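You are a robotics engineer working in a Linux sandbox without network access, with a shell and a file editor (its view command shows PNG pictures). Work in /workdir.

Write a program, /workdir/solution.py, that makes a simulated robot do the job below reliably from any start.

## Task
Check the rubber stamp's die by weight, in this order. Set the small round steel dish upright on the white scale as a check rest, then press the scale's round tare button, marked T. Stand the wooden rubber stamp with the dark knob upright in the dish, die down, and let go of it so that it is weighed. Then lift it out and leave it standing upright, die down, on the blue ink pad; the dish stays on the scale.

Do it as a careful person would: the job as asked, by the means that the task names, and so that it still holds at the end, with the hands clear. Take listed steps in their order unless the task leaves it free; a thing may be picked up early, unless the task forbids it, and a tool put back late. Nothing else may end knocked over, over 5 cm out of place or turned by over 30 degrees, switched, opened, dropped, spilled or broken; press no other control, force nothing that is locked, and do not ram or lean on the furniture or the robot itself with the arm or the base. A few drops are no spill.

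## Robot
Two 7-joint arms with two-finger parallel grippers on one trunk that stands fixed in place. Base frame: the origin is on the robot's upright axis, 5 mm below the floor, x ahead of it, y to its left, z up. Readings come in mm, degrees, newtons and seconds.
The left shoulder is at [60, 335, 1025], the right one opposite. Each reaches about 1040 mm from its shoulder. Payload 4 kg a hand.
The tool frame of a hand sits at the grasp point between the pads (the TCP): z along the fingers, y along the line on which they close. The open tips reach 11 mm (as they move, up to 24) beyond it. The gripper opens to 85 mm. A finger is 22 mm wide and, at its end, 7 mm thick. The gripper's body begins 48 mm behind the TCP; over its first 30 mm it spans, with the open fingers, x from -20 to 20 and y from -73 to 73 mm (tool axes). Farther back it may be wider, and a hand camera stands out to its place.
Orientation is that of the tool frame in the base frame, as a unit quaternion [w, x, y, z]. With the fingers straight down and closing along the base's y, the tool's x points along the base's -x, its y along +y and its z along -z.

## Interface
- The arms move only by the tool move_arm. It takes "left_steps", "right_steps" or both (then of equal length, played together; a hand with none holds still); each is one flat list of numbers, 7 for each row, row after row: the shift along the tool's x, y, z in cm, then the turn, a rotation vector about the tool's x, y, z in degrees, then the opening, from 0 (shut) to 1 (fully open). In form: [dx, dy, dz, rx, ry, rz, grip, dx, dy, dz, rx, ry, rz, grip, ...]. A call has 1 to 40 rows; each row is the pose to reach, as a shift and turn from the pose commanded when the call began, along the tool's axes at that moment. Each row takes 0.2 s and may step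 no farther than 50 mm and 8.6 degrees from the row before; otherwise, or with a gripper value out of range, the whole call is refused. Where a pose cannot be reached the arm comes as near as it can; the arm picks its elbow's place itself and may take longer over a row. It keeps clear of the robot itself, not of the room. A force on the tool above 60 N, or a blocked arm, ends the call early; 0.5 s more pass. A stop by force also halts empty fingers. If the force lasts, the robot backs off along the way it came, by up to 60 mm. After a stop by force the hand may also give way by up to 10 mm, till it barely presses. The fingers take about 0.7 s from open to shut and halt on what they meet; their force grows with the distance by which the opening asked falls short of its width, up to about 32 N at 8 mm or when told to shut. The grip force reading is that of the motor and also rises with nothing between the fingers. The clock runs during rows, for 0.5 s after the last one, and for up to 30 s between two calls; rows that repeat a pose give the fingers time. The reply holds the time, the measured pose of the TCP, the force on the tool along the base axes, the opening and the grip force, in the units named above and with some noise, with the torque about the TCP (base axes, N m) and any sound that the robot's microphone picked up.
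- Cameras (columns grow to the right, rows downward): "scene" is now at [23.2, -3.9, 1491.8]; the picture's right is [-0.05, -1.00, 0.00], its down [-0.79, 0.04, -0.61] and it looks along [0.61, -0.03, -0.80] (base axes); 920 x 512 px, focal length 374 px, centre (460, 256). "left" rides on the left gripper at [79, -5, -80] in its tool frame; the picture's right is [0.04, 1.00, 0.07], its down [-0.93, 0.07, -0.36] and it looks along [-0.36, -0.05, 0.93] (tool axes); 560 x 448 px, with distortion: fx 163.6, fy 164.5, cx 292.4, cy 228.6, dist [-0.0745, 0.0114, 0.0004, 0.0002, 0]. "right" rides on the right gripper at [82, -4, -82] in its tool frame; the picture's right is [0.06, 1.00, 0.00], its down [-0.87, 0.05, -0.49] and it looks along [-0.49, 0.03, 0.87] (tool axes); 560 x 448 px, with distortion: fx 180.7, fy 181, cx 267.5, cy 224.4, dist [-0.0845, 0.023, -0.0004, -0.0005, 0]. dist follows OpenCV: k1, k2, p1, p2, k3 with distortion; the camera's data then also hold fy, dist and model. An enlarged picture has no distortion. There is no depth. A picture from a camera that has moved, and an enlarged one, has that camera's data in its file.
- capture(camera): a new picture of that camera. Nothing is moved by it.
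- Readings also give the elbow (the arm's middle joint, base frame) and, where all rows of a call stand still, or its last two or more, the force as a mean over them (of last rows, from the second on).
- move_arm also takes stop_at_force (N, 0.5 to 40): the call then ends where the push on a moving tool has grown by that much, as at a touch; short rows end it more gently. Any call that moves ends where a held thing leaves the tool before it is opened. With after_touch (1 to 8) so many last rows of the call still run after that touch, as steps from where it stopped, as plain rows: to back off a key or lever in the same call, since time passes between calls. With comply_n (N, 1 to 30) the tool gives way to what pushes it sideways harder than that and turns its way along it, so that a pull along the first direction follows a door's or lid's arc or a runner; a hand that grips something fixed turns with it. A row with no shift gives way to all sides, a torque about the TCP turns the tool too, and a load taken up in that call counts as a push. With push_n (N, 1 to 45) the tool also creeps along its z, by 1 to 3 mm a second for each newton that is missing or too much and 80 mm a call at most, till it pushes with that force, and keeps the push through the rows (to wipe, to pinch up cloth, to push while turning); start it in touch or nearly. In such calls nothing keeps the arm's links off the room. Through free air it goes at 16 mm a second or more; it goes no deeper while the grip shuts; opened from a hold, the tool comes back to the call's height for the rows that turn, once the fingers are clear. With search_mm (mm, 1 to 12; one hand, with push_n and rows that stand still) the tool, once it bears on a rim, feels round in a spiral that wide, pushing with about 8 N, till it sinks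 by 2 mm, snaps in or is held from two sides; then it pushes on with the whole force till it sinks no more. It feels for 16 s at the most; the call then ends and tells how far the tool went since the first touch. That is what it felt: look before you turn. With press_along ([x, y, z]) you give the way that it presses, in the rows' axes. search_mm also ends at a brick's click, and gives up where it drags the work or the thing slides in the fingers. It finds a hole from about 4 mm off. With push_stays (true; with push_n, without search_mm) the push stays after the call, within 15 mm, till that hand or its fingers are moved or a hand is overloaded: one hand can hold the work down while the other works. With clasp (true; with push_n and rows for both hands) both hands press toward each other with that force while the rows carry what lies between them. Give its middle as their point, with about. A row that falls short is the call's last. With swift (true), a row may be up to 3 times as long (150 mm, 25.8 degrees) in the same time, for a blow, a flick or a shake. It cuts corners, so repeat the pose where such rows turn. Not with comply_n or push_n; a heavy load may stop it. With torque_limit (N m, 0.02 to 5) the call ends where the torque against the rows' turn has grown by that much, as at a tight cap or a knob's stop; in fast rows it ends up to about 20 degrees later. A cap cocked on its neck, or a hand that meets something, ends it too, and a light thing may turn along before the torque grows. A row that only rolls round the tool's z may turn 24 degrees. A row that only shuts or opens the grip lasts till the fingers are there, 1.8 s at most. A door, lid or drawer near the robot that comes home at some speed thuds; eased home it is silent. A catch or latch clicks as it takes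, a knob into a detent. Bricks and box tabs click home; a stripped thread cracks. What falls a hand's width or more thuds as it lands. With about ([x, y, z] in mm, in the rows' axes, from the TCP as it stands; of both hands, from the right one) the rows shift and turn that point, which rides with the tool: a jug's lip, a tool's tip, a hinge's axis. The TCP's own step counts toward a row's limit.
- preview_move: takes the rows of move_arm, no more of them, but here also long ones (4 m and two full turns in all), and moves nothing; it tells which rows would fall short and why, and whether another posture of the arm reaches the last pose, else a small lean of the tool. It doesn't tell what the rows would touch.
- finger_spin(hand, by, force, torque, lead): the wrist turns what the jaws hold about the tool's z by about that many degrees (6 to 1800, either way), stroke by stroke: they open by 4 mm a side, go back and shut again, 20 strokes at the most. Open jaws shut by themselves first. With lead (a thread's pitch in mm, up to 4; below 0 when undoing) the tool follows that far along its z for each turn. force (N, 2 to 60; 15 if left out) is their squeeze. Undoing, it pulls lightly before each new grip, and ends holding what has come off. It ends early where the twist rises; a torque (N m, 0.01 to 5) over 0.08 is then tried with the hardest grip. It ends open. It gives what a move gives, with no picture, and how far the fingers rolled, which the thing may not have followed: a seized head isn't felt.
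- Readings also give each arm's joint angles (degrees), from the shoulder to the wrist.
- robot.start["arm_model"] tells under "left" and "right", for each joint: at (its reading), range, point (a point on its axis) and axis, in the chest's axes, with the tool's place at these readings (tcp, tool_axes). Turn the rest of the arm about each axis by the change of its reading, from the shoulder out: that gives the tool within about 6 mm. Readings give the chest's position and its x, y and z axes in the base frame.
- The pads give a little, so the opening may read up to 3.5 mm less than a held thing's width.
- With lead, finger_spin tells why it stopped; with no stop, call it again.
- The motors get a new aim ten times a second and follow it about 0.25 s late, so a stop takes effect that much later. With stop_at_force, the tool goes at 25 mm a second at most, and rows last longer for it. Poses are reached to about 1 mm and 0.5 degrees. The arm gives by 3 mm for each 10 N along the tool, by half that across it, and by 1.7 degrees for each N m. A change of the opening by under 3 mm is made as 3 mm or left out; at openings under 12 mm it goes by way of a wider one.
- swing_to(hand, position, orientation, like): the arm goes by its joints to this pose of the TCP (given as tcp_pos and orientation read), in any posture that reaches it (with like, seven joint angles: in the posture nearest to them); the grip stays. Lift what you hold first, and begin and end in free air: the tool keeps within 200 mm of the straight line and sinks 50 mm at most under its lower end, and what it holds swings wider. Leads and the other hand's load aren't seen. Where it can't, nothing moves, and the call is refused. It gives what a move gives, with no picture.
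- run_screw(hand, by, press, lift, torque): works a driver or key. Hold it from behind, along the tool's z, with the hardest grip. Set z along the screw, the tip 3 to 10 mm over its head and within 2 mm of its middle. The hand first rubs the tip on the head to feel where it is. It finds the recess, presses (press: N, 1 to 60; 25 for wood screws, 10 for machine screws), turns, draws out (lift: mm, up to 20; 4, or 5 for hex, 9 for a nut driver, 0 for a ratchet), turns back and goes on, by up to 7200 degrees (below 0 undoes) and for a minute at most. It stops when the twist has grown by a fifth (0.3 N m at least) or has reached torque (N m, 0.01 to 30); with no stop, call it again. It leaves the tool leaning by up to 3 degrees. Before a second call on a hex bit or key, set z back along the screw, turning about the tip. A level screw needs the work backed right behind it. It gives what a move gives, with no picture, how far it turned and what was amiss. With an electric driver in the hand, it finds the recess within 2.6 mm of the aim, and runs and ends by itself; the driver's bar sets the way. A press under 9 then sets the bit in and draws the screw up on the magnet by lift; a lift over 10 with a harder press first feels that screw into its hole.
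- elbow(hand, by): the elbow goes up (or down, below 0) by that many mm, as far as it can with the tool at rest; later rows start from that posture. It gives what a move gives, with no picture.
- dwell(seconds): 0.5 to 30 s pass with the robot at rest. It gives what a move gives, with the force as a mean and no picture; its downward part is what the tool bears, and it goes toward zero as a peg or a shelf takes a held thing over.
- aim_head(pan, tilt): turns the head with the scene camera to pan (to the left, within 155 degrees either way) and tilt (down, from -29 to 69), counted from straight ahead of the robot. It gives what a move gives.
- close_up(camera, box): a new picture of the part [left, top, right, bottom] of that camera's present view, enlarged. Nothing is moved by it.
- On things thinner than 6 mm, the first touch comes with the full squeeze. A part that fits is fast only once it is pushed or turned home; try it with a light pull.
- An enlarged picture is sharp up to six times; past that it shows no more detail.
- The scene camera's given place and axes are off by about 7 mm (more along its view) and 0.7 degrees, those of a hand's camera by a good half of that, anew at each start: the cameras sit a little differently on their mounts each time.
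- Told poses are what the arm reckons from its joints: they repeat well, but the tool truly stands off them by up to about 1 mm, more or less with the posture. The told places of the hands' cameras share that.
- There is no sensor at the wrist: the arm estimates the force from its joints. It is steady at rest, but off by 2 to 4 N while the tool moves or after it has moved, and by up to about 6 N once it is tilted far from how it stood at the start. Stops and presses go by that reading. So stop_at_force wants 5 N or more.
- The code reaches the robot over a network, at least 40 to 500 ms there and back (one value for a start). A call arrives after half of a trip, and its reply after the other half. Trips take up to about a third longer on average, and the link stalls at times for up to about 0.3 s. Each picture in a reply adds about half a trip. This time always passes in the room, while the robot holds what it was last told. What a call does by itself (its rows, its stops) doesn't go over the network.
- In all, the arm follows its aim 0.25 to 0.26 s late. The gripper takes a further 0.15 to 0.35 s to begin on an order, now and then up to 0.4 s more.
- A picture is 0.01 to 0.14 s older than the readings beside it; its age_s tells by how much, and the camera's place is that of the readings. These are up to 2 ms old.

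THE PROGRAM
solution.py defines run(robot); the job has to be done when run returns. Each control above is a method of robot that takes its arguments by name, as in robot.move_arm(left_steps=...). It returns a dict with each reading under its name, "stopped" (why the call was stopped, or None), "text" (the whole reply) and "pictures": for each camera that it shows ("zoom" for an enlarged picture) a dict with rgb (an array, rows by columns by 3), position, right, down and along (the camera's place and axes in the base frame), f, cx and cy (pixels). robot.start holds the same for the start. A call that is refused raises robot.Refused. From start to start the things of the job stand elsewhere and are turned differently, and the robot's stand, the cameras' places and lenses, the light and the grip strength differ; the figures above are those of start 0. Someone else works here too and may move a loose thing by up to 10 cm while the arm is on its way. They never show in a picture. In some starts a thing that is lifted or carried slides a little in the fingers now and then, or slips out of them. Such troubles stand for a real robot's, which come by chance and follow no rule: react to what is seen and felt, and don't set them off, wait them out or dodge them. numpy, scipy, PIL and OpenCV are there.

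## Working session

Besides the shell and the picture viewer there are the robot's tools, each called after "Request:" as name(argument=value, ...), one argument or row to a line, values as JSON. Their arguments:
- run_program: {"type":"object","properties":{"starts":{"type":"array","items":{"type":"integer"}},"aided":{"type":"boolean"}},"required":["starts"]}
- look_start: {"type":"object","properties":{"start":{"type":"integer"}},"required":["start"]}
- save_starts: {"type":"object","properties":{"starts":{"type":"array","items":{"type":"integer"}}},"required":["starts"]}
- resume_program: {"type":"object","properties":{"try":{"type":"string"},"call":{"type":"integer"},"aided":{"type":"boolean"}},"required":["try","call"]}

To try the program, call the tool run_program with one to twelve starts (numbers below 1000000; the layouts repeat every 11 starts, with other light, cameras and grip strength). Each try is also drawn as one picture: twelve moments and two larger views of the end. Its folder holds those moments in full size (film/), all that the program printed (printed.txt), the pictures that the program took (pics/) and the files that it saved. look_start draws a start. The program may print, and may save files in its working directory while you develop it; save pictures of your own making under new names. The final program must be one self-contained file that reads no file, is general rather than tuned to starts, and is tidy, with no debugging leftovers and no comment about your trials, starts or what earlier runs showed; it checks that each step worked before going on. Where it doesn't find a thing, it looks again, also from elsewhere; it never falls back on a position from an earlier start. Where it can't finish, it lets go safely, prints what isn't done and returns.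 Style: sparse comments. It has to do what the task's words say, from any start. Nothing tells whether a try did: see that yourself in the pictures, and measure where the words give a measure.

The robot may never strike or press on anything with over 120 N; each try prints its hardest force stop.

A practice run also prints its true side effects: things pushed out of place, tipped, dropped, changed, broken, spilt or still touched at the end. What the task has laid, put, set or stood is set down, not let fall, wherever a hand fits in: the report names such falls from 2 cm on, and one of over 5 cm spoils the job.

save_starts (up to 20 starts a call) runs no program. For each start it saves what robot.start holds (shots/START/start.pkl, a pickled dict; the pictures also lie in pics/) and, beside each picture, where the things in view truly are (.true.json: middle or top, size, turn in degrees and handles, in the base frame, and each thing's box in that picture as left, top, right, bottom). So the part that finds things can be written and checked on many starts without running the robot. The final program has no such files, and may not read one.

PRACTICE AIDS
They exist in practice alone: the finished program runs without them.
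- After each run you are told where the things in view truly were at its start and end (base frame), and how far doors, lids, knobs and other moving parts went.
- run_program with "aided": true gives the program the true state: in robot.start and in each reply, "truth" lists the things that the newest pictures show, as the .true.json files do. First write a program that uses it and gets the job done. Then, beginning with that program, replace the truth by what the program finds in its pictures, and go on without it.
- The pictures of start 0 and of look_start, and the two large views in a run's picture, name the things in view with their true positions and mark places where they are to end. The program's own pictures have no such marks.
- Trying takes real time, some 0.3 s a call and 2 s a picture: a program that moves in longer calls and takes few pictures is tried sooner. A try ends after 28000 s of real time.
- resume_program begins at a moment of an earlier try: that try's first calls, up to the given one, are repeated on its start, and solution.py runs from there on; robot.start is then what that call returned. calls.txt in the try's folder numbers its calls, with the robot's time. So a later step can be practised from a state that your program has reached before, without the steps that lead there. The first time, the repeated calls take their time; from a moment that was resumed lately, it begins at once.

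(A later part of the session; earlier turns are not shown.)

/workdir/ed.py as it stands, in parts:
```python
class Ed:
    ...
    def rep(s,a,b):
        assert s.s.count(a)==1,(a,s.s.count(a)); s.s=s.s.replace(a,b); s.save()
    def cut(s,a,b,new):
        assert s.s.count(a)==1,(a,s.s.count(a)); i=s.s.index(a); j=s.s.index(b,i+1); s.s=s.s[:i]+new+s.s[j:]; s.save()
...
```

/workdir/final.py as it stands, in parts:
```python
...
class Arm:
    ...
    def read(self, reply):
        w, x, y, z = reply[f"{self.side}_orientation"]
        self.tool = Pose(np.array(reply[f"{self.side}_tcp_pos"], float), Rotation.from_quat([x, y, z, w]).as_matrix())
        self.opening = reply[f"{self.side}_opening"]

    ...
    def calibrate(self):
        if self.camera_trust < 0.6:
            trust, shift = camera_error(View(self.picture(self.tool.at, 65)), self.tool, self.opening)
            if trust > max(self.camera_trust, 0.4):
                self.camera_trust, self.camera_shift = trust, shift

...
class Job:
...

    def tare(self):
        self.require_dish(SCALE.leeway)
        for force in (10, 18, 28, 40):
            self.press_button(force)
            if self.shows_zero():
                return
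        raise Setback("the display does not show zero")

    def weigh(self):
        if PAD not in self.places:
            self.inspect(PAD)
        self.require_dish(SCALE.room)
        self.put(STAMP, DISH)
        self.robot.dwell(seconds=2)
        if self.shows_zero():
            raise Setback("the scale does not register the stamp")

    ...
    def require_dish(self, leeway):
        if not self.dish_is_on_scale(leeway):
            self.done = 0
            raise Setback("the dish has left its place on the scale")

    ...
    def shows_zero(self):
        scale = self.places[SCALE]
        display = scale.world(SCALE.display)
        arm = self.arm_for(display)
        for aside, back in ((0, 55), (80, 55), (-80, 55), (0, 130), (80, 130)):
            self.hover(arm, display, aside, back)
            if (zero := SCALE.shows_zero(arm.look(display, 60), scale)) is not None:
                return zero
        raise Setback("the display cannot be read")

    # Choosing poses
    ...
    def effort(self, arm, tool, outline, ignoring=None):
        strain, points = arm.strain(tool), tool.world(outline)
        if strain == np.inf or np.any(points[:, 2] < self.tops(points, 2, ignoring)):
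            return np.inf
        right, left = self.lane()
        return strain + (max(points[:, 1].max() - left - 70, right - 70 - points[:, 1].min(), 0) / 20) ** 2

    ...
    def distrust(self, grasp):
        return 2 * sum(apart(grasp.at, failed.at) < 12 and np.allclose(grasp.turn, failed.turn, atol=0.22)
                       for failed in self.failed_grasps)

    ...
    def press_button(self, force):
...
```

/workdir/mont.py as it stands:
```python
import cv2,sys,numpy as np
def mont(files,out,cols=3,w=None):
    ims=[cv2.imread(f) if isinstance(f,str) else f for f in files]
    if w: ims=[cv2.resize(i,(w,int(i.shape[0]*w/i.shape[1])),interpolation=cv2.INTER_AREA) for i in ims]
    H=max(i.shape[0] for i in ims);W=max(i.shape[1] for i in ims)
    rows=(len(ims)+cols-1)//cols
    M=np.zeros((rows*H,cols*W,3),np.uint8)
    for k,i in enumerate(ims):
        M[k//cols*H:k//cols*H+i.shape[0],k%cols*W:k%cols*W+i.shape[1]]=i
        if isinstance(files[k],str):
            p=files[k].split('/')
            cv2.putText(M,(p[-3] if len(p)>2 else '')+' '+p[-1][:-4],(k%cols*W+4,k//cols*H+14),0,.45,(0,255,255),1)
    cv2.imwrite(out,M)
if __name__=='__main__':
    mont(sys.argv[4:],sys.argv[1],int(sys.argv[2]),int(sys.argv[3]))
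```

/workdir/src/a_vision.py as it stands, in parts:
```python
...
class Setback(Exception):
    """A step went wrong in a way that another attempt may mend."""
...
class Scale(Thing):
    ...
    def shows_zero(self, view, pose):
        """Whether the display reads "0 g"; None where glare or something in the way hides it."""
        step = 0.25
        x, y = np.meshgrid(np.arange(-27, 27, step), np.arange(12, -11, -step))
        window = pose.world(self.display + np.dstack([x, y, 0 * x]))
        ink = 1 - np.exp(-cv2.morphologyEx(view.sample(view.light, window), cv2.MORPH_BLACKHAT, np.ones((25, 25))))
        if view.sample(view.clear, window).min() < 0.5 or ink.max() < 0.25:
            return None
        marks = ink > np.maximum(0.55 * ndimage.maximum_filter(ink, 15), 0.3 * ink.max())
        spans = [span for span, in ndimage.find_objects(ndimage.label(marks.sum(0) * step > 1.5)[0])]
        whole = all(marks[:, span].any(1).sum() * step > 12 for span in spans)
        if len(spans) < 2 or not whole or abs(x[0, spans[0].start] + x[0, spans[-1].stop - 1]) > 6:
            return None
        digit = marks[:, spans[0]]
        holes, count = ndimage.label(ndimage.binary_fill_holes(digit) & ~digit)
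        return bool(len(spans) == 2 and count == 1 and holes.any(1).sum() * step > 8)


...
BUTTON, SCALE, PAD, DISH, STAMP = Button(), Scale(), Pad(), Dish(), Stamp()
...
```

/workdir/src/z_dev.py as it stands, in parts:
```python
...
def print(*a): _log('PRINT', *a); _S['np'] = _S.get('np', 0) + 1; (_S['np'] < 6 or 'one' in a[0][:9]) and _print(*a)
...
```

```bash
cd /workdir && sed -n 331,800p src/b_job.py; cat src/z_dev.py; cat build.sh lg.sh ed.py
```

```text
    def effort(self, arm, tool, outline, ignoring=None):
        strain, points = arm.strain(tool), tool.world(outline)
        if strain == np.inf or np.any(points[:, 2] < self.tops(points, 2, ignoring)):
            return np.inf
        right, left = self.lane()
        return strain + (max(points[:, 1].max() - left - 70, right - 70 - points[:, 1].min(), 0) / 20) ** 2

    def arm_for(self, point):
        return min(self.arms, key=lambda arm: apart(point, arm.shoulder) + 110 * arm.parked)

    def easiest(self, arm, tools, opening):
        outline = hand_outline(opening)
        tool = min(tools, key=lambda tool: self.effort(arm, tool, outline))
        if self.effort(arm, tool, outline) == np.inf:
            raise Setback(f"a place is out of the {arm.side} arm's reach")
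        return tool

    def distrust(self, grasp):
        return 2 * sum(apart(grasp.at, failed.at) < 12 and np.allclose(grasp.turn, failed.turn, atol=0.22)
                       for failed in self.failed_grasps)

    def plan(self, thing, pose, goals):
        """The easiest way to take the thing from its pose to one of the (pose, cost) goals."""
        outline = np.r_[hand_outline(thing.gape), hand_outline(np.mean(thing.widths))]
        options = [(cost + self.distrust(grasp) + 0.6 * arm.parked + self.effort(arm, grasp, outline, thing), arm, grasp)
                   for grasp, cost in thing.grasps(pose) for arm in self.arms]
        best = Plan()
        for cost, arm, grasp in sorted(options, key=lambda option: option[0]):
            if cost >= best.cost:
                break
            for goal, extra in goals:
                total = cost + extra + self.effort(arm, grasp.carried(pose, goal), outline, thing)
                if total < best.cost:
                    best = Plan(total, arm, grasp, goal)
        return best

    def goals(self, thing, base):
        """Upright poses on the base with their costs; the stamp is best turned along the pad."""
        seat, size = self.places[base].world(base.seat), self.places[thing].size
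        along = self.places[PAD].yaw if thing is STAMP else 0
        slack = {SCALE: np.inf, DISH: 90, PAD: 7}[base]
        return [(Pose(seat, rotation((along + yaw) * UP), size), (wrap(yaw, 180) / slack) ** 2)
                for yaw in range(0, 360, 10) if abs(wrap(yaw, 180)) < 3 * slack]

    # Acting

    def park(self, arm):
        if not arm.parked:
            arm.rise(self.bench + TRAVEL_HEIGHT)
            arm.park()

    def fly(self, arm, tool):
        """Bring the empty hand to travelling height over a pose, with the other one out of the way."""
        for other in self.arms:
            if other is not arm:
                self.park(other)
        arm.rise(self.bench + TRAVEL_HEIGHT)
        arm.move(tool.at_height(self.bench + TRAVEL_HEIGHT))

    def hover(self, arm, point, aside, back):
        """Hold the hand camera over the point, set back from it and aside toward the middle."""
        at = np.array([point[0] - back, point[1] - np.copysign(1, point[1]) * aside, self.bench + TRAVEL_HEIGHT])
        at[:2] = arm.shoulder[:2] + unit((at - arm.shoulder)[:2]) * np.clip(apart(at, arm.shoulder), 380, 880)
        tool = self.easiest(arm, [Pose(at, attitude(*angles)) for angles in product(YAWS, (10, 20, 30, 40))], 0)
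        self.fly(arm, tool)
        arm.set_opening(FULL_OPENING)
        arm.calibrate()
        return arm

    def press_button(self, force):
        scale = self.places[SCALE]
        button = replace(scale, at=scale.world(SCALE.button))
        arm = self.arm_for(button.at)
        tool = self.easiest(arm, [Pose(button.at, attitude(*angles)).pinned(arm.fingertip, button.at)
                                  for angles in product(YAWS, (20, 42))], 0)
        self.fly(arm, tool)
        arm.set_opening(FULL_OPENING)
        arm.calibrate()
        arm.lower(tool.shifted(60 * UP))
        tool = tool.carried(button, self.confirm(arm, BUTTON, button))
        arm.set_opening(0)
        arm.lower(tool.shifted(10 * UP))
        arm.feel(tool.shifted(-(8 + 0.4 * force) * UP), force, step=1)
        arm.rise(tool.at[2] + 60)

    def transfer(self, thing, goals, base=None):
        pose = self.places[thing]
        plan = self.plan(thing, pose, goals)
        arm, goal = plan.arm, plan.goal
        if arm is None:
            raise Setback(f"no hand can take the {thing.name} as it lies")
        self.pick(arm, thing, plan.grasp)
        self.carry(arm, plan.grasp.carried(pose, goal))
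        if base:
            goal = goal.carried(self.places[base], self.confirm(arm, base, self.places[base]))
        self.set_down(arm, self.aim(arm, goal))
        self.set_on[thing] = base
        self.inspect(thing)

    def pick(self, arm, thing, grasp):
        self.failed_grasps.append(grasp)
        self.fly(arm, grasp)
        arm.set_opening(thing.gape)
        arm.calibrate()
        arm.lower(grasp.shifted(45 * UP))
        pose = self.confirm(arm, thing, self.places[thing])
        arm.lower(grasp.carried(self.places[thing], pose))
        self.set_on.pop(thing, None)
        arm.set_opening(0)
        if not thing.widths[0] < arm.opening < thing.widths[1]:
            arm.set_opening(thing.gape)
            raise Setback(f"the fingers missed the {thing.name}")
        self.failed_grasps.clear()
        self.places[thing], arm.held, arm.taken_at = pose, thing, arm.tool

    def carry(self, arm, tool):
        """Bring the load over the tool pose, low but clear of everything on its way."""
        load = arm.tool.local(np.vstack(arm.held.hulls(self.places[arm.held])))
        poses, heights = path(arm.tool, tool, 12), []
        for pose in poses:
            points = pose.world(load)
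            tops = np.maximum(self.tops(points, 25, arm.held), self.bench + PAD.height)
            heights.append(pose.at[2] + (tops - points[:, 2]).max() + CLEARANCE)
        rows = np.arange(len(poses))
        heights = (heights - 10 * abs(rows[:, None] - rows)).max(1)
        arm.rise(heights[0], step=8)
        arm.follow([pose.at_height(z) for pose, z in zip(poses, heights)])

    def aim(self, arm, goal):
        """The tool pose that stands the load at the goal, however it has slid in the fingers."""
        thing, held = arm.held, self.places[arm.held]
        view = arm.look(thing.middle(held), thing.extent + 20, past_load=False)
        seen = thing.fit([view], held, (1, 1, 0), (3, 3, thing.swivel[2]))
        return arm.tool.carried(seen.levelled((0, 0, 0)) if seen.score > thing.good else held, goal)

    def set_down(self, arm, tool):
        arm.move(tool.at_height(arm.tool.at[2]), step=10)
        if not arm.touch_down(tool):
            raise Setback(f"nothing bears the {arm.held.name}")
        if arm.tool.at[2] > tool.at[2] + 22:
            raise Setback(f"something is in the way of the {arm.held.name}")
        arm.release()

    def put_back(self, arm):
        """Set a load down where it was taken or, failing that, where it is."""
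        if arm.held:
            with self.attempt():
                self.carry(arm, arm.taken_at)
        if arm.held:
            with self.attempt():
                lowest = np.vstack(arm.held.hulls(self.places[arm.held]))[:, 2].min()
                arm.touch_down(arm.tool.shifted((self.bench - lowest) * UP))
                arm.release()


def run(robot):
    job = Job(robot)
    try:
        job.work()
    finally:
        job.withdraw()
        undone = [name for name, _ in job.steps[job.done:]]
        print("Not done: " + "; ".join(undone) if undone else "Done.")


# ---- development hooks
import pickle as _pk, time as _tm, traceback as _tb
np.set_printoptions(precision=1, suppress=True, linewidth=200)
_S = dict(f=None, T={}, data=[], tag='', t=0, depth=0)
def _log(*a):
    if _S['f'] is None: _S['f'] = open('log.txt', 'w')
    _S['f'].write(f"{_S['t']:6.1f} " + ' '.join(map(str, a)) + '\n'); _S['f'].flush()
_print = print
def print(*a): _log('PRINT', *a); _S['np'] = _S.get('np', 0) + 1; (_S['np'] < 6 or 'one' in a[0][:9]) and _print(*a)
_N = {'scale': 'kitchen scale', 'dish': 'steel thinner dish', 'stamp': 'rubber stamp', 'ink pad': 'ink pad_top', 'tare button': 'kitchen scale tare button'}
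_C = {'scale': -9, 'dish': 20, 'stamp': 39, 'ink pad': 0, 'tare button': -2}
def _rep(thing, p):
    t = _S['T'].get(_N[thing.name]); tr = ''
    if t: tr = f" | true {t.get('centre', t.get('top'))} y{t.get('yaw')} t{t.get('tilt')}"
    if p is None: return f'{thing.name} NONE' + tr
    c = p.world([0, 0, _C[thing.name]])
    if t: tr = f" | y{t.get('yaw')} t{t.get('tilt')} err {c - t.get('centre', t.get('top'))}"
    return f'{thing.name} {c} y{p.yaw:.0f} t{p.tilt:.0f} s{p.size:.3f} q{p.score:.2f}' + tr
class _Spy:
    def __init__(self, robot): self._r = robot; self.start = robot.start; self.Refused = robot.Refused; self._note(robot.start)
    def _note(self, r):
        for t in r.get('truth') or []: _S['T'][t['name'] + ('_top' if 'top' in t else '')] = t
        _S['t'] = r.get('time', _S['t'])
    def __getattr__(self, n):
        def f(**k):
            r = getattr(self._r, n)(**k); self._note(r)
            if n in ('move_arm', 'swing_to', 'elbow'):
                h = k.get('hand') or ('left' if 'left_steps' in k else 'right'); q = r[h + '_orientation']
                a = attitude_angles(Rotation.from_quat([*q[1:], q[0]]).as_matrix())
                snd = [l for l in r['text'].split('\n') if not l.startswith(('left', 'right', 'time', 'chest', 'head', 'truth')) and l != r['stopped']]
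                _log('   ', n[:2], h[0], len(k.get(h + '_steps', [])) // 7, k.get('stop_at_force', ''), np.array(r[h + '_tcp_pos']), np.round(a).astype(int), 'o', r[h + '_opening'], 'J', np.round(r[h + '_joint angles']).astype(int), 'E', np.round(r[h + '_elbow']).astype(int), (r['stopped'] or '')[11:90].replace('the force on the tool changed by as much as was asked', 'TOUCH'), snd or '')
            return r
        return f
def _hook(cls, name, after=None, before=None):
    g = getattr(cls, name)
    def f(*a, **k):
        if before: before(*a, **k)
        r = g(*a, **k)
        if after: after(r, *a, **k)
        return r
    setattr(cls, name, f)
def _tag(t): _S['tag'] = t; _log(t)
_vi = View.__init__
def _view(self, picture, shift=0.0, hulls=()):
    _vi(self, picture, shift, hulls)
    _S['data'].append(dict(tag=_S['tag'], pic={**picture, 'rgb': cv2.imencode('.png', picture['rgb'])[1]}, shift=shift, hulls=list(hulls), truth=dict(_S['T'])))
    self.n = len(_S['data']) - 1
View.__init__ = _view
_hook(Thing, 'find', lambda r, th, v, z: _log(f'  find #{v.n} z{z:.0f}', _rep(th, r)))
_hook(Thing, 'triangulate', lambda r, th, vs, ps: _log('  TRI', [v.n for v in vs], _rep(th, r)))
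_hook(Thing, 'fit', lambda r, th, vs, *a, **k: 'rounds' in k or _log(f'  fit #{vs[0].n}', _rep(th, r)))
_hook(Scale, 'shows_zero', lambda r, s, v, p: _log(f'  ZERO #{v.n}', r))
_hook(Arm, 'calibrate', lambda r, a: _S.get(a.side) == a.camera_trust or (_S.update({a.side: a.camera_trust}), _log('  cal', a.side, round(a.camera_trust, 2), a.camera_shift)))
_hook(Job, 'plan', lambda r, *a: _log('  PLAN', round(r.cost, 2), r.arm and (r.arm.side, r.grasp.at, attitude_angles(r.grasp.turn), attitude_angles(r.grasp.carried(a[2], r.goal).turn))))
for _n in ('inspect', 'survey', 'confirm', 'shows_zero', 'press_button', 'pick', 'carry', 'aim', 'set_down', 'withdraw', 'stand_up'):
    _hook(Job, _n, before=lambda j, *a, _n=_n, **k: _tag(_n + ''.join(' ' + (x.name if isinstance(x, Thing) else str(x)) for x in a if isinstance(x, (Thing, int)))))
_run = run
def run(robot):
    try: _run(_Spy(robot))
    except Exception as e: _log(_tb.format_exc()); _print('CRASH', repr(e))
    finally: _log('cpu', _tm.process_time()); _pk.dump(_S['data'], open('views.pkl', 'wb'))
#!/bin/sh
cd /workdir
cat src/a_vision.py src/b_job.py > final.py
if [ "$1" = dev ]; then cat final.py src/z_dev.py > solution.py; else cp final.py solution.py; fi
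python -c "import solution" && wc -l final.py
python lint.py
#!/bin/sh
# lg.sh run t0 t1 [grep -v pattern]
awk -v a=$2 -v b=$3 '$1>=a && $1<=b' runs/$1/log.txt | tr -s ' ' | sed 's/\[ /[/g; s/ \]/]/g' | grep -Ev "${4:-XXXX}" | cut -c1-200
class Ed:
    def __init__(s,p): s.p=p; s.s=open(p).read()
    def rep(s,a,b):
        assert s.s.count(a)==1,(a,s.s.count(a)); s.s=s.s.replace(a,b); s.save()
    def cut(s,a,b,new):
        assert s.s.count(a)==1,(a,s.s.count(a)); i=s.s.index(a); j=s.s.index(b,i+1); s.s=s.s[:i]+new+s.s[j:]; s.save()
    def save(s): open(s.p,'w').write(s.s)
A=Ed('/workdir/src/a_vision.py'); B=Ed('/workdir/src/b_job.py'); Z=Ed('/workdir/src/z_dev.py')
```

```bash
cd /workdir && cat > e1.py <<'EOF'
from ed import *
B.cut("    def tare(self):","    def weigh(self):",'''    def tare(self):
        for force in (10, 18, 28, 40):
            self.require_dish(SCALE.leeway)
            self.press_button(force)
            if zero := self.shows_zero():
                return
        if zero is not None:
            raise Setback("the display does not show zero")
        print("The tare button was pressed firmly, but the display cannot be read.")

''')
B.rep('''        raise Setback("the display cannot be read")
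''','''        return None
''')
B.rep('''        options = [(cost + self.distrust(grasp) + 0.6 * arm.parked + self.effort(arm, grasp, outline, thing), arm, grasp)
                   for grasp, cost in thing.grasps(pose) for arm in self.arms]
''','''        grasps = [(grasp, cost + self.distrust(grasp)) for grasp, cost in thing.grasps(pose)]
        options = [(cost + 0.6 * arm.parked + self.effort(arm, grasp, outline, thing), arm, grasp)
                   for grasp, cost in grasps for arm in self.arms]
''')
B.rep('''        arm.calibrate()
        return arm
''','''        arm.calibrate()
''')
EOF
python e1.py && ./build.sh dev
```

```text
1054 final.py
NAME varied 318
NAME varied 316
NAME trouble 734
```

Request:
run_program(
  starts=[40,41,42,43,44,45,46,47,48,49,50,51],
  aided=true,
)

```text
start 40: the program ran to its end; ended at 313 s after 194 calls; force stops 0; side effects: none; picture: runs/010_start40/film.png
truly, at the start (base frame, mm): steel thinner dish middle [703.0, -302.0, 761.0], turned -20.0 degrees; kitchen scale middle [671.0, -62.0, 750.0], turned -6.0 degrees; kitchen scale tare button middle [716.0, -154.0, 760.0], slid to -0.0 (shut 0.0, open 2.0); rubber stamp middle [661.0, 163.0, 780.0], turned 78.0 degrees; ink pad top [741.0, 371.0, 755.0], turned 120.0 degrees; ink pad middle [710.0, 353.0, 749.0], turned 120.0 degrees
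truly, at the end (base frame, mm): steel thinner dish middle [672.0, -54.0, 779.0], turned -6.0 degrees; kitchen scale middle [671.0, -62.0, 750.0], turned -6.0 degrees; kitchen scale tare button middle [716.0, -154.0, 760.0], slid to -0.0 (shut 0.0, open 2.0); rubber stamp middle [741.0, 371.0, 794.0], turned 122.0 degrees; ink pad top [741.0, 371.0, 755.0], turned 120.0 degrees
truly, parts that move: kitchen scale tare button slides from 0 (shut) to 2 (open) mm: -0 at the start, -0 to 0.9 on the way, -0 at the end; left bench drawer slides from 0 (shut) to 320 (open) mm: 0 at the start, 0 to 0 on the way, 0 at the end
Setback: the stamp slipped out of the fingers
Done.

start 41: the program ran to its end; ended at 282 s after 172 calls; force stops 0; side effects: none; picture: runs/010_start41/film.png
truly, at the start (base frame, mm): steel thinner dish middle [628.0, -378.0, 779.0], turned 77.0 degrees; kitchen scale middle [665.0, -16.0, 768.0], turned -85.0 degrees; kitchen scale tare button middle [584.0, -78.0, 778.0], slid to -0.0 (shut 0.0, open 2.0); rubber stamp middle [733.0, 264.0, 798.0], turned 120.0 degrees; ink pad top [615.0, 398.0, 773.0], turned -103.0 degrees; ink pad middle [650.0, 390.0, 767.0], turned -103.0 degrees; checked cloth middle [858.0, -163.0, 761.0], its own corners [[814.0, -33.0, 761.0], [814.0, -301.0, 761.0], [789.0, -275.0, 763.0], [836.0, -19.0, 762.0]], 50% lying open
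truly, at the end (base frame, mm): steel thinner dish middle [675.0, -15.0, 797.0], turned 109.0 degrees; kitchen scale middle [665.0, -16.0, 768.0], turned -85.0 degrees; kitchen scale tare button middle [584.0, -78.0, 778.0], slid to -0.0 (shut 0.0, open 2.0); rubber stamp middle [614.0, 396.0, 812.0], turned 78.0 degrees; ink pad top [615.0, 398.0, 773.0], turned -103.0 degrees; ink pad middle [650.0, 390.0, 767.0], turned -103.0 degrees
truly, parts that move: kitchen scale tare button slides from 0 (shut) to 2 (open) mm: -0 at the start, -0 to -0 on the way, -0 at the end; left bench drawer slides from 0 (shut) to 320 (open) mm: 0 at the start, 0 to 0 on the way, 0 at the end
Done.

start 42: the program ran to its end; ended at 282 s after 172 calls; force stops 0; side effects: none; picture: runs/010_start42/film.png
truly, at the start (base frame, mm): steel thinner dish middle [696.0, -451.0, 778.0], turned 139.0 degrees; kitchen scale middle [654.0, -106.0, 767.0], turned -93.0 degrees; kitchen scale tare button middle [565.0, -156.0, 777.0], slid to -0.0 (shut 0.0, open 2.0); rubber stamp middle [677.0, 78.0, 797.0], turned 136.0 degrees; ink pad top [611.0, 255.0, 772.0], turned 9.0 degrees; ink pad middle [605.0, 291.0, 766.0], turned 9.0 degrees
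truly, at the end (base frame, mm): steel thinner dish middle [663.0, -106.0, 796.0], turned 163.0 degrees; kitchen scale middle [654.0, -106.0, 767.0], turned -93.0 degrees; kitchen scale tare button middle [565.0, -156.0, 777.0], slid to -0.0 (shut 0.0, open 2.0); rubber stamp middle [609.0, 254.0, 811.0], turned -171.0 degrees; ink pad top [611.0, 255.0, 772.0], turned 9.0 degrees; ink pad middle [605.0, 291.0, 766.0], turned 9.0 degrees
truly, parts that move: kitchen scale tare button slides from 0 (shut) to 2 (open) mm: -0 at the start, -0 to 1.3 on the way, -0 at the end; left bench drawer slides from 0 (shut) to 320 (open) mm: 0 at the start, 0 to 0 on the way, 0 at the end
Done.

start 43: the program ran to its end; ended at 583 s after 323 calls; force stops 0; side effects: none; picture: runs/010_start43/film.png
truly, at the start (base frame, mm): steel thinner dish middle [697.0, -225.0, 776.0], turned -170.0 degrees; kitchen scale middle [681.0, -25.0, 765.0], turned -25.0 degrees; kitchen scale tare button middle [695.0, -126.0, 775.0], slid to -0.0 (shut 0.0, open 2.0); rubber stamp middle [727.0, 234.0, 795.0], turned -112.0 degrees; ink pad top [614.0, 465.0, 770.0], turned 176.0 degrees; ink pad middle [611.0, 430.0, 764.0], turned 176.0 degrees
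truly, at the end (base frame, mm): steel thinner dish middle [686.0, -17.0, 794.0], turned -147.0 degrees; kitchen scale middle [681.0, -25.0, 765.0], turned -25.0 degrees; kitchen scale tare button middle [695.0, -126.0, 775.0], slid to -0.0 (shut 0.0, open 2.0); rubber stamp middle [611.0, 465.0, 809.0], turned -3.0 degrees; ink pad top [614.0, 465.0, 770.0], turned 176.0 degrees; ink pad middle [611.0, 430.0, 764.0], turned 176.0 degrees
truly, parts that move: kitchen scale tare button slides from 0 (shut) to 2 (open) mm: -0 at the start, -0 to 2 on the way, -0 at the end; left bench drawer slides from 0 (shut) to 320 (open) mm: 0 at the start, 0 to 0 on the way, 0 at the end
Setback: the left arm falls short
Setback: the left arm falls short
Setback: the left arm falls short
Setback: the left arm falls short
Setback: the left arm falls short
Done.

start 44: the program ran to its end; ended at 301 s after 176 calls; force stops 0; side effects: none; picture: runs/010_start44/film.png
truly, at the start (base frame, mm): steel thinner dish middle [647.0, -511.0, 775.0], turned -57.0 degrees; kitchen scale middle [661.0, -125.0, 764.0], turned -90.0 degrees; kitchen scale tare button middle [575.0, -180.0, 774.0], slid to -0.0 (shut 0.0, open 2.0); rubber stamp middle [574.0, 107.0, 794.0], turned 100.0 degrees; ink pad top [676.0, 427.0, 769.0], turned 87.0 degrees
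truly, at the end (base frame, mm): steel thinner dish middle [670.0, -124.0, 793.0], turned -15.0 degrees; kitchen scale middle [661.0, -125.0, 764.0], turned -90.0 degrees; kitchen scale tare button middle [575.0, -180.0, 774.0], slid to -0.0 (shut 0.0, open 2.0); rubber stamp middle [677.0, 426.0, 808.0], turned 89.0 degrees; ink pad top [676.0, 427.0, 769.0], turned 87.0 degrees; ink pad middle [641.0, 429.0, 763.0], turned 87.0 degrees
truly, parts that move: kitchen scale tare button slides from 0 (shut) to 2 (open) mm: -0 at the start, -0 to 1.5 on the way, -0 at the end; left bench drawer slides from 0 (shut) to 320 (open) mm: 0 at the start, 0 to 0 on the way, 0 at the end
Done.

start 45: the program ran to its end; ended at 289 s after 177 calls; force stops 0; side effects: none; picture: runs/010_start45/film.png
truly, at the start (base frame, mm): steel thinner dish middle [742.0, -510.0, 777.0], turned -11.0 degrees; kitchen scale middle [638.0, -187.0, 766.0], turned 76.0 degrees; kitchen scale tare button middle [735.0, -155.0, 776.0], slid to -0.0 (shut 0.0, open 2.0); rubber stamp middle [686.0, -25.0, 796.0], turned 15.0 degrees; ink pad top [635.0, 206.0, 771.0], turned -123.0 degrees; ink pad middle [665.0, 186.0, 765.0], turned -123.0 degrees
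truly, at the end (base frame, mm): steel thinner dish middle [630.0, -186.0, 795.0], turned 24.0 degrees; kitchen scale middle [638.0, -187.0, 766.0], turned 76.0 degrees; kitchen scale tare button middle [735.0, -155.0, 776.0], slid to -0.0 (shut 0.0, open 2.0); rubber stamp middle [634.0, 205.0, 810.0], turned 57.0 degrees; ink pad top [635.0, 206.0, 771.0], turned -123.0 degrees; ink pad middle [665.0, 186.0, 765.0], turned -123.0 degrees
truly, parts that move: kitchen scale tare button slides from 0 (shut) to 2 (open) mm: -0 at the start, -0 to -0 on the way, -0 at the end; left bench drawer slides from 0 (shut) to 320 (open) mm: 0 at the start, 0 to 0 on the way, 0 at the end
Done.

start 46: the program ran to its end; ended at 324 s after 171 calls; force stops 0; side effects: none; picture: runs/010_start46/film.png
truly, at the start (base frame, mm): steel thinner dish middle [789.0, -289.0, 762.0], turned 119.0 degrees; kitchen scale middle [692.0, -49.0, 750.0], turned -90.0 degrees; kitchen scale tare button middle [605.0, -103.0, 761.0], slid to -0.0 (shut 0.0, open 2.0); rubber stamp middle [676.0, 266.0, 780.0], turned 46.0 degrees; ink pad top [749.0, 600.0, 755.0], turned 84.0 degrees; paddle tin middle [690.0, -871.0, 796.0], turned -86.0 degrees
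truly, at the end (base frame, mm): steel thinner dish middle [699.0, -48.0, 780.0], turned 138.0 degrees; kitchen scale middle [692.0, -49.0, 750.0], turned -90.0 degrees; kitchen scale tare button middle [605.0, -103.0, 761.0], slid to -0.0 (shut 0.0, open 2.0); rubber stamp middle [748.0, 603.0, 795.0], turned 83.0 degrees; ink pad top [749.0, 600.0, 756.0], turned 84.0 degrees
truly, parts that move: kitchen scale tare button slides from 0 (shut) to 2 (open) mm: -0 at the start, -0 to 0.3 on the way, -0 at the end; left bench drawer slides from 0 (shut) to 320 (open) mm: 0 at the start, 0 to 0 on the way, 0 at the end
Done.

start 47: the program ran to its end; ended at 315 s after 196 calls; force stops 0; side effects: none; picture: runs/010_start47/film.png
truly, at the start (base frame, mm): steel thinner dish middle [805.0, -356.0, 778.0], turned -37.0 degrees; kitchen scale middle [655.0, -26.0, 767.0], turned 27.0 degrees; kitchen scale tare button middle [742.0, -78.0, 777.0], slid to -0.0 (shut 0.0, open 2.0); rubber stamp middle [608.0, 406.0, 797.0], turned -137.0 degrees; ink pad top [674.0, 569.0, 772.0], turned 76.0 degrees
truly, at the end (base frame, mm): steel thinner dish middle [653.0, -20.0, 796.0], turned -5.0 degrees; kitchen scale middle [655.0, -26.0, 767.0], turned 27.0 degrees; kitchen scale tare button middle [742.0, -78.0, 777.0], slid to -0.0 (shut 0.0, open 2.0); rubber stamp middle [674.0, 567.0, 811.0], turned -105.0 degrees; ink pad top [674.0, 569.0, 772.0], turned 76.0 degrees
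truly, parts that move: kitchen scale tare button slides from 0 (shut) to 2 (open) mm: -0 at the start, -0 to 1.8 on the way, -0 at the end; left bench drawer slides from 0 (shut) to 320 (open) mm: 0 at the start, 0 to 0 on the way, 0 at the end
Setback: the dish slipped out of the fingers
Done.

start 48: the program ran to its end; ended at 323 s after 191 calls; force stops 0; side effects: none; picture: runs/010_start48/film.png
truly, at the start (base frame, mm): steel thinner dish middle [822.0, -362.0, 777.0], turned 0.0 degrees; kitchen scale middle [708.0, -26.0, 766.0], turned 159.0 degrees; kitchen scale tare button middle [688.0, 74.0, 776.0], slid to -0.0 (shut 0.0, open 2.0); rubber stamp middle [641.0, 209.0, 796.0], turned 25.0 degrees; ink pad top [602.0, 269.0, 771.0], turned 21.0 degrees; ink pad middle [589.0, 303.0, 765.0], turned 21.0 degrees
truly, at the end (base frame, mm): steel thinner dish middle [706.0, -33.0, 795.0], turned 29.0 degrees; kitchen scale middle [708.0, -26.0, 766.0], turned 159.0 degrees; kitchen scale tare button middle [688.0, 74.0, 776.0], slid to -0.0 (shut 0.0, open 2.0); rubber stamp middle [600.0, 268.0, 810.0], turned 22.0 degrees; ink pad top [602.0, 269.0, 771.0], turned 21.0 degrees; ink pad middle [589.0, 303.0, 765.0], turned 21.0 degrees
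truly, parts that move: kitchen scale tare button slides from 0 (shut) to 2 (open) mm: -0 at the start, -0 to 0.6 on the way, -0 at the end; left bench drawer slides from 0 (shut) to 320 (open) mm: 0 at the start, 0 to 0 on the way, 0 at the end
Setback: the dish slipped out of the fingers
Done.

start 49: the program ran to its end; ended at 390 s after 193 calls; force stops 0; side effects: none; picture: runs/010_start49/film.png
truly, at the start (base frame, mm): steel thinner dish middle [720.0, -408.0, 768.0], turned 27.0 degrees; kitchen scale middle [794.0, -9.0, 757.0], turned -66.0 degrees; kitchen scale tare button middle [738.0, -94.0, 767.0], slid to -0.0 (shut 0.0, open 2.0); rubber stamp middle [631.0, 233.0, 786.0], turned -122.0 degrees; ink pad top [651.0, 436.0, 761.0], turned 125.0 degrees
truly, at the end (base frame, mm): steel thinner dish middle [802.0, -5.0, 786.0], turned 61.0 degrees; kitchen scale middle [795.0, -9.0, 757.0], turned -66.0 degrees; kitchen scale tare button middle [738.0, -94.0, 767.0], slid to -0.0 (shut 0.0, open 2.0); rubber stamp middle [650.0, 437.0, 801.0], turned -54.0 degrees; ink pad top [652.0, 437.0, 762.0], turned 126.0 degrees; ink pad middle [623.0, 416.0, 756.0], turned 126.0 degrees
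truly, parts that move: kitchen scale tare button slides from 0 (shut) to 2 (open) mm: -0 at the start, -0 to 0.6 on the way, -0 at the end; left bench drawer slides from 0 (shut) to 320 (open) mm: 0 at the start, 0 to 0 on the way, 0 at the end
Setback: the dish slipped out of the fingers
Done.

start 50: the program ran to its end; ended at 294 s after 171 calls; force stops 0; side effects: none; picture: runs/010_start50/film.png
truly, at the start (base frame, mm): steel thinner dish middle [760.0, -346.0, 766.0], turned 7.0 degrees; kitchen scale middle [776.0, 24.0, 756.0], turned -154.0 degrees; kitchen scale tare button middle [689.0, 77.0, 765.0], slid to -0.0 (shut 0.0, open 2.0); rubber stamp middle [749.0, 305.0, 785.0], turned -132.0 degrees; ink pad top [668.0, 354.0, 760.0], turned 65.0 degrees; ink pad middle [635.0, 369.0, 754.0], turned 65.0 degrees; wooden ink paddle middle [668.0, -895.0, 861.0], turned -88.0 degrees; paddle tin middle [640.0, -896.0, 801.0], turned -88.0 degrees
truly, at the end (base frame, mm): steel thinner dish middle [780.0, 19.0, 785.0], turned 42.0 degrees; kitchen scale middle [776.0, 23.0, 756.0], turned -155.0 degrees; rubber stamp middle [666.0, 353.0, 799.0], turned -116.0 degrees; ink pad top [668.0, 354.0, 760.0], turned 65.0 degrees; ink pad middle [635.0, 369.0, 754.0], turned 65.0 degrees
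truly, parts that move: kitchen scale tare button slides from 0 (shut) to 2 (open) mm: -0 at the start, -0 to 0.8 on the way, -0 at the end; left bench drawer slides from 0 (shut) to 320 (open) mm: 0 at the start, 0 to 0 on the way, 0 at the end
Done.

start 51: the program ran to its end; ended at 318 s after 176 calls; force stops 0; side effects: none; picture: runs/010_start51/film.png
truly, at the start (base frame, mm): steel thinner dish middle [703.0, -302.0, 761.0], turned -20.0 degrees; kitchen scale middle [671.0, -62.0, 750.0], turned -6.0 degrees; kitchen scale tare button middle [716.0, -154.0, 760.0], slid to -0.0 (shut 0.0, open 2.0); rubber stamp middle [661.0, 163.0, 780.0], turned 78.0 degrees; ink pad top [741.0, 371.0, 755.0], turned 120.0 degrees
truly, at the end (base frame, mm): steel thinner dish middle [672.0, -52.0, 779.0], turned -6.0 degrees; kitchen scale middle [671.0, -62.0, 750.0], turned -6.0 degrees; kitchen scale tare button middle [716.0, -154.0, 760.0], slid to -0.0 (shut 0.0, open 2.0); rubber stamp middle [740.0, 373.0, 794.0], turned 121.0 degrees; ink pad top [742.0, 372.0, 755.0], turned 120.0 degrees
truly, parts that move: kitchen scale tare button slides from 0 (shut) to 2 (open) mm: -0 at the start, -0 to 2 on the way, -0 at the end; left bench drawer slides from 0 (shut) to 320 (open) mm: 0 at the start, 0 to 0 on the way, 0 at the end
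Done.
```

```bash
cd /workdir && for s in 41 45 46 51; do echo "== $s"; grep -n -A16 "press_button" runs/010_start$s/log.txt | tr -s ' ' | sed 's/J \[.*\] E \[[^]]*\]//' | cut -c1-170; grep ZERO runs/010_start$s/log.txt; done; cat vw.py
```

```text
== 41
76: 83.8 press_button 10
77- 87.1 mo r 3 [585.3 -78.4 908.7] [30 20 0] o 85.3  
78- 89.6 mo r 9 9 [586.2 -77.7 865.3] [30 20 0] o 85.3  
79- 89.6 confirm tare button
80- 89.6 fit #30 tare button [585.7 -77.7 777.7] y-85 t0 s1.002 q0.94 | yNone tNone err [ 1.7 0.3 -0.3]
81- 91.6 mo r 1 [586.1 -78.2 865.6] [30 20 0] o 0.0  
82- 94.4 mo r 11 9 [586.1 -77.4 815.3] [30 20 0] o 0.0  
83- 98.7 mo r 22 10 [585.8 -77.2 805. ] [30 20 0] o 0.0  row 19 (right hand): TOUCH; the 
84- 100.1 mo r 4 [585.7 -77.5 864.4] [30 20 0] o 0.0  
85- 100.1 shows_zero
86- 101.5 mo r 3 [585.7 -77.6 909. ] [30 20 0] o 0.0  
87- 102.7 mo r 3 [525.8 -23.8 908.8] [30 30 0] o 0.0  
88- 104.5 mo r 1 [525.9 -23.6 908.7] [30 30 0] o 85.3  
89- 104.5 ZERO #31 True
90- 104.5 inspect ink pad
91- 104.5 find #3 z773 ink pad NONE | true [615.0, 398.0, 773.0] y-103.0 tNone
92- 104.5 find #4 z773 ink pad NONE | true [615.0, 398.0, 773.0] y-103.0 tNone
 104.5   ZERO #31 True
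 200.2   ZERO #60 False
== 45
75: 86.5 press_button 10
76- 90.0 mo r 6 [ 737.8 -154.5 904.1] [15 20 0] o 85.1  
77- 92.4 mo r 9 9 [ 737.6 -154.4 863.7] [15 20 0] o 85.1  
78- 92.4 confirm tare button
79- 92.4 fit #30 tare button [ 736. -155.5 775.4] y76 t0 s1.001 q0.94 | yNone tNone err [ 1. -0.5 -0.6]
80- 94.6 mo r 1 [ 737.6 -153.8 864. ] [15 20 0] o 0.0  
81- 97.4 mo r 11 9 [ 735.9 -156. 812.8] [15 20 0] o 0.0  
82- 101.8 mo r 22 10 [ 736.2 -155.8 803.3] [15 20 0] o 0.0  row 19 (right hand): TOUCH; the ['heard: click']
83- 103.0 mo r 3 [ 735.9 -155.9 861. ] [15 20 0] o 0.0  
84- 103.0 shows_zero
85- 104.2 mo r 3 [ 735.9 -155.8 906.4] [15 20 0] o 0.0  
86- 105.4 mo r 3 [ 669. -208. 907.4] [15 30 0] o 0.0  
87- 107.0 mo r 1 [ 669.5 -208.1 907.1] [15 30 0] o 85.1  
88- 107.0 ZERO #31 True
89- 107.0 inspect ink pad
90- 107.0 find #3 z770 ink pad NONE | true [635.0, 206.0, 771.0] y-123.0 tNone
91- 107.0 find #4 z770 ink pad [639.1 210.6 770.4] y57 t0 s0.987 q0.80 | y-123.0 tNone err [ 4.1 4.6 -0.6]
 107.0   ZERO #31 True
 199.5   ZERO #60 False
== 46
74: 94.3 press_button 10
75- 98.3 mo r 3 [ 603.9 -102.3 890.4] [30 20 0] o 85.3  
76- 101.1 mo r 9 9 [ 605.7 -102.3 845. ] [30 20 0] o 85.3  
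77- 101.1 confirm tare button
78- 101.1 fit #30 tare button [ 604.9 -102.5 758.9] y-90 t0 s1.000 q0.93 | yNone tNone err [-0.1 0.5 -2.1]
79- 103.3 mo r 1 [ 605.8 -102.3 845.4] [30 20 0] o 0.0  
80- 106.1 mo r 10 9 [ 605.5 -103.1 796.4] [30 20 0] o 0.0  
81- 110.3 mo r 22 10 [ 605.1 -102.5 788. ] [30 20 0] o 0.0  row 18 (right hand): TOUCH; the ['heard: click']
82- 111.7 mo r 3 [ 604.4 -102. 844.7] [30 20 0] o 0.0  
83- 111.7 shows_zero
84- 113.0 mo r 3 [ 604.2 -102.4 889.6] [30 20 0] o 0.0  
85- 114.4 mo r 3 [550.2 -47.8 889.5] [30 30 0] o 0.0  
86- 116.4 mo r 1 [550. -47. 889.8] [30 30 0] o 84.7  
87- 116.4 ZERO #31 True
88- 116.4 inspect ink pad
89- 116.4 find #3 z754 ink pad NONE | true [749.0, 600.0, 755.0] y84.0 tNone
90- 116.4 find #4 z754 ink pad NONE | true [749.0, 600.0, 755.0] y84.0 tNone
 116.4   ZERO #31 True
 229.6   ZERO #60 False
== 51
74: 89.0 press_button 10
75- 93.9 mo r 7 [ 716.1 -154.8 887.7] [15 20 0] o 85.1  
76- 96.5 mo r 9 9 [ 715.8 -152. 843.9] [15 20 0] o 85.1  
77- 96.5 confirm tare button
78- 96.5 fit #30 tare button [ 714.9 -153.4 756.9] y-6 t0 s1.001 q0.92 | yNone tNone err [-1.1 0.6 -3.1]
79- 99.2 mo r 1 [ 716.1 -152.9 845. ] [15 20 0] o 0.0  
80- 102.3 mo r 11 9 [ 715.4 -153.6 793.8] [15 20 0] o 0.0  
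81- 106.4 mo r 22 10 [ 715.2 -153.4 786.1] [15 20 0] o 0.0  row 17 (right hand): TOUCH; the ['heard: click']
82- 107.8 mo r 3 [ 714.4 -153. 844.8] [15 20 0] o 0.0  
83- 107.8 shows_zero
84- 109.3 mo r 3 [ 714.9 -153.7 886.9] [15 20 0] o 0.0  
85- 111.0 mo r 4 [ 606.2 -146.6 888. ] [15 30 0] o 0.0  
86- 113.2 mo r 1 [ 606.2 -147.2 888.3] [15 30 0] o 85.1  
87- 113.2 ZERO #31 True
88- 113.2 inspect ink pad
89- 113.2 find #3 z752 ink pad NONE | true [741.0, 371.0, 755.0] y120.0 tNone
90- 113.2 find #4 z752 ink pad [749.5 367.4 751.9] y120 t0 s0.985 q0.77 | y120.0 tNone err [ 8.5 -3.6 -3.1]
 113.2   ZERO #31 True
 223.1   ZERO #60 None
 225.1   ZERO #61 None
 227.6   ZERO #62 False
import sys,pickle,re,cv2,numpy as np
from mont import mont
import final as F
def load(run):
    D=pickle.load(open(run+'/views.pkl','rb'))
    return D
def view(d): return F.View({**d['pic'],'rgb':cv2.imdecode(d['pic']['rgb'],1)},d['shift'],d['hulls'])
if __name__=='__main__':
    cols,w=int(sys.argv[1]),int(sys.argv[2]); ims=[]
    for a in sys.argv[3:]:
        run,sel=a.split(':'); D=load('runs/'+run)
        idx=[int(i) for i in sel.split(',')] if sel[0].isdigit() or sel[0]=='-' else [i for i,d in enumerate(D) if re.fullmatch(sel,d['tag'])]
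        for i in idx:
            im=view(D[i]).rgb[:,:,::-1]; im=cv2.resize(im,(w,im.shape[0]*w//im.shape[1]),interpolation=cv2.INTER_AREA)
            cv2.putText(im,f"{run.split('start')[-1]} #{i} {D[i]['tag']}",(3,12),0,.42,(0,255,255),1); ims.append(im)
    mont(ims,'v/a.png',cols)
```

```bash
cd /workdir && grep -n -B7 -A3 "falls short" runs/010_start43/log.txt | tr -s ' ' | cut -c1-230 | head -90
```

```text
186- 219.9 find #67 z827 stamp [689.5 -15.8 801.5] y27 t1 s1.030 q0.74 | y-153.0 t0 err [ 3.5 1.2 -15.5]
187- 219.9 fit #68 stamp [689.5 -16. 801.1] y27 t2 s1.045 q0.72 | y-153.0 t0 err [ 3.5 1. -15.9]
188- 219.9 TRI [66, 68] stamp [686.2 -17. 817.4] y26 t2 s0.981 q0.71 | y-153.0 t0 err [0.2 0. 0.4]
189- 219.9 stand_up ink pad
190- 219.9 PLAN 1.04 ('left', array([684.3, -18.8, 846.2]), array([30., 30., 0.]), array([-0.7, 30. , 0. ]))
191- 219.9 pick stamp
192- 229.4 mo l 16 [660.9 -14.3 904.9] [ 3 30 0] o 84.9 J [ 72 80 104 76 95 -76 -176] E [ 204 -60 1092] 
193: 229.4 PRINT Setback: the left arm falls short
194- 229.4 inspect ink pad
195- 233.6 mo l 14 [552.9 360.1 904.1] [ 0 30 0] o 84.9 J [ 47 65 103 123 88 -82 -98] E [ 331 56 1194] 
196- 233.6 find #69 z777 ink pad [613.2 461.6 777.2] y176 t0 s0.980 q0.85 | y176.0 tNone err [-0.8 -3.4 7.2]
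--
207- 245.8 find #75 z827 stamp [689.4 -16. 801.4] y26 t1 s1.033 q0.74 | y-153.0 t0 err [ 3.4 1. -15.6]
208- 245.8 fit #76 stamp [689.2 -16.1 801. ] y27 t2 s1.049 q0.73 | y-153.0 t0 err [ 3.2 0.9 -16. ]
209- 245.8 TRI [74, 76] stamp [686.3 -17. 817.7] y26 t2 s0.979 q0.71 | y-153.0 t0 err [0.3 0. 0.7]
210- 245.8 stand_up ink pad
211- 245.8 PLAN 1.14 ('left', array([685. , -18. , 846.9]), array([15., 20., 0.]), array([-15.9, 20. , 0. ]))
212- 245.8 pick stamp
213- 256.9 mo l 14 [668.4 -15.4 905. ] [ 0 23 0] o 84.9 J [ 65 80 106 68 92 -86 -176] E [ 247 -41 1094] 
214: 256.9 PRINT Setback: the left arm falls short
215- 256.9 inspect ink pad
216- 260.4 mo l 14 [549.8 361.1 904.5] [ 0 30 0] o 84.9 J [ 46 69 107 124 87 -87 -99] E [ 342 54 1170] 
217- 260.4 find #77 z777 ink pad [613.2 461.2 777.2] y176 t0 s0.979 q0.85 | y176.0 tNone err [-0.8 -3.8 7.2]
--
237- 284.2 confirm stamp
238- 284.2 fit #85 stamp [685.8 -17.2 817.8] y27 t0 s0.982 q0.75 | y-153.0 t0 err [-0.2 -0.2 0.8]
239- 287.9 mo l 9 9 [685.8 -15. 845.8] [-75 30 0] o 55.9 J [ 48 78 88 66 71 -95 -88] E [ 348 33 1103] 
240- 289.3 mo l 1 [685.6 -14.8 846.7] [-74 30 0] o 27.1 J [ 48 78 88 66 71 -95 -88] E [ 348 33 1103] 
241- 289.3 carry
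242- 291.4 mo l 7 [685.4 -15.1 895.2] [-75 30 0] o 27.1 J [ 47 75 90 64 73 -97 -92] E [ 346 40 1130] 
243- 299.3 mo l 40 [625.1 384.5 851.4] [49 30 0] o 27.1 J [ 49 89 109 102 92 -78 -175] E [ 348 23 1025] 
244: 299.3 PRINT Setback: the left arm falls short
245- 299.3 carry
246- 307.2 mo l 35 [685.3 -14.2 896.3] [-74 30 0] o 27.1 J [ 47 78 98 64 66 -102 -93] E [ 351 37 1104] 
247- 310.8 mo l 15 7 [685.2 -14.7 849.5] [-74 30 0] o 27.1 J [ 48 82 96 67 64 -100 -91] E [ 350 29 1077] row 14 (left hand): TOUCH; the 
--
266- 333.5 find #92 z827 stamp [689. -15.6 801.2] y25 t0 s1.039 q0.74 | y-155.0 t0 err [ 3. 0.4 -15.8]
267- 333.5 fit #93 stamp [689.4 -15.5 800.8] y25 t1 s1.056 q0.73 | y-155.0 t0 err [ 3.4 0.5 -16.2]
268- 333.5 TRI [91, 93] stamp [686.2 -16.4 818. ] y25 t1 s0.982 q0.71 | y-155.0 t0 err [ 0.2 -0.4 1. ]
269- 333.5 stand_up ink pad
270- 333.5 PLAN 1.03 ('left', array([684.3, -18.1, 846.8]), array([30., 30., 0.]), array([ 1., 30., 0.]))
271- 333.5 pick stamp
272- 341.7 mo l 16 [661.8 -13.5 906.2] [ 3 30 0] o 84.9 J [ 70 83 110 76 89 -81 -175] E [ 214 -59 1069] 
273: 341.7 PRINT Setback: the left arm falls short
274- 341.7 inspect ink pad
275- 345.2 mo l 14 [550.8 361.4 906.3] [ 0 30 0] o 84.9 J [ 46 72 110 124 86 -90 -100] E [ 349 51 1151] 
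276- 345.2 find #94 z777 ink pad [613.2 461.5 777.2] y176 t0 s0.981 q0.85 | y176.0 tNone err [-0.8 -3.5 7.2]
--
287- 355.6 find #100 z827 stamp [689.1 -15.6 801.3] y25 t1 s1.036 q0.73 | y-155.0 t0 err [ 3.1 0.4 -15.7]
288- 355.6 fit #101 stamp [689.3 -15.4 800.9] y25 t2 s1.053 q0.73 | y-155.0 t0 err [ 3.3 0.6 -16.1]
289- 355.6 TRI [99, 101] stamp [686.2 -16.3 818.3] y25 t2 s0.976 q0.72 | y-155.0 t0 err [ 0.2 -0.3 1.3]
290- 355.6 stand_up ink pad
291- 355.6 PLAN 1.08 ('left', array([685. , -17.3, 847.4]), array([15., 20., 0.]), array([-14.2, 20. , 0. ]))
292- 355.6 pick stamp
293- 363.8 mo l 14 [668.3 -14.5 905.2] [ 0 24 0] o 84.9 J [ 65 80 106 68 92 -85 -175] E [ 246 -41 1095] 
294: 363.8 PRINT Setback: the left arm falls short
295- 363.8 inspect ink pad
296- 367.2 mo l 14 [550.9 361.4 906.6] [ 0 30 0] o 84.9 J [ 46 70 108 123 87 -89 -99] E [ 345 52 1162] 
297- 367.2 find #102 z777 ink pad [613.3 461.4 777.2] y176 t0 s0.978 q0.85 | y176.0 tNone err [-0.7 -3.6 7.2]
```

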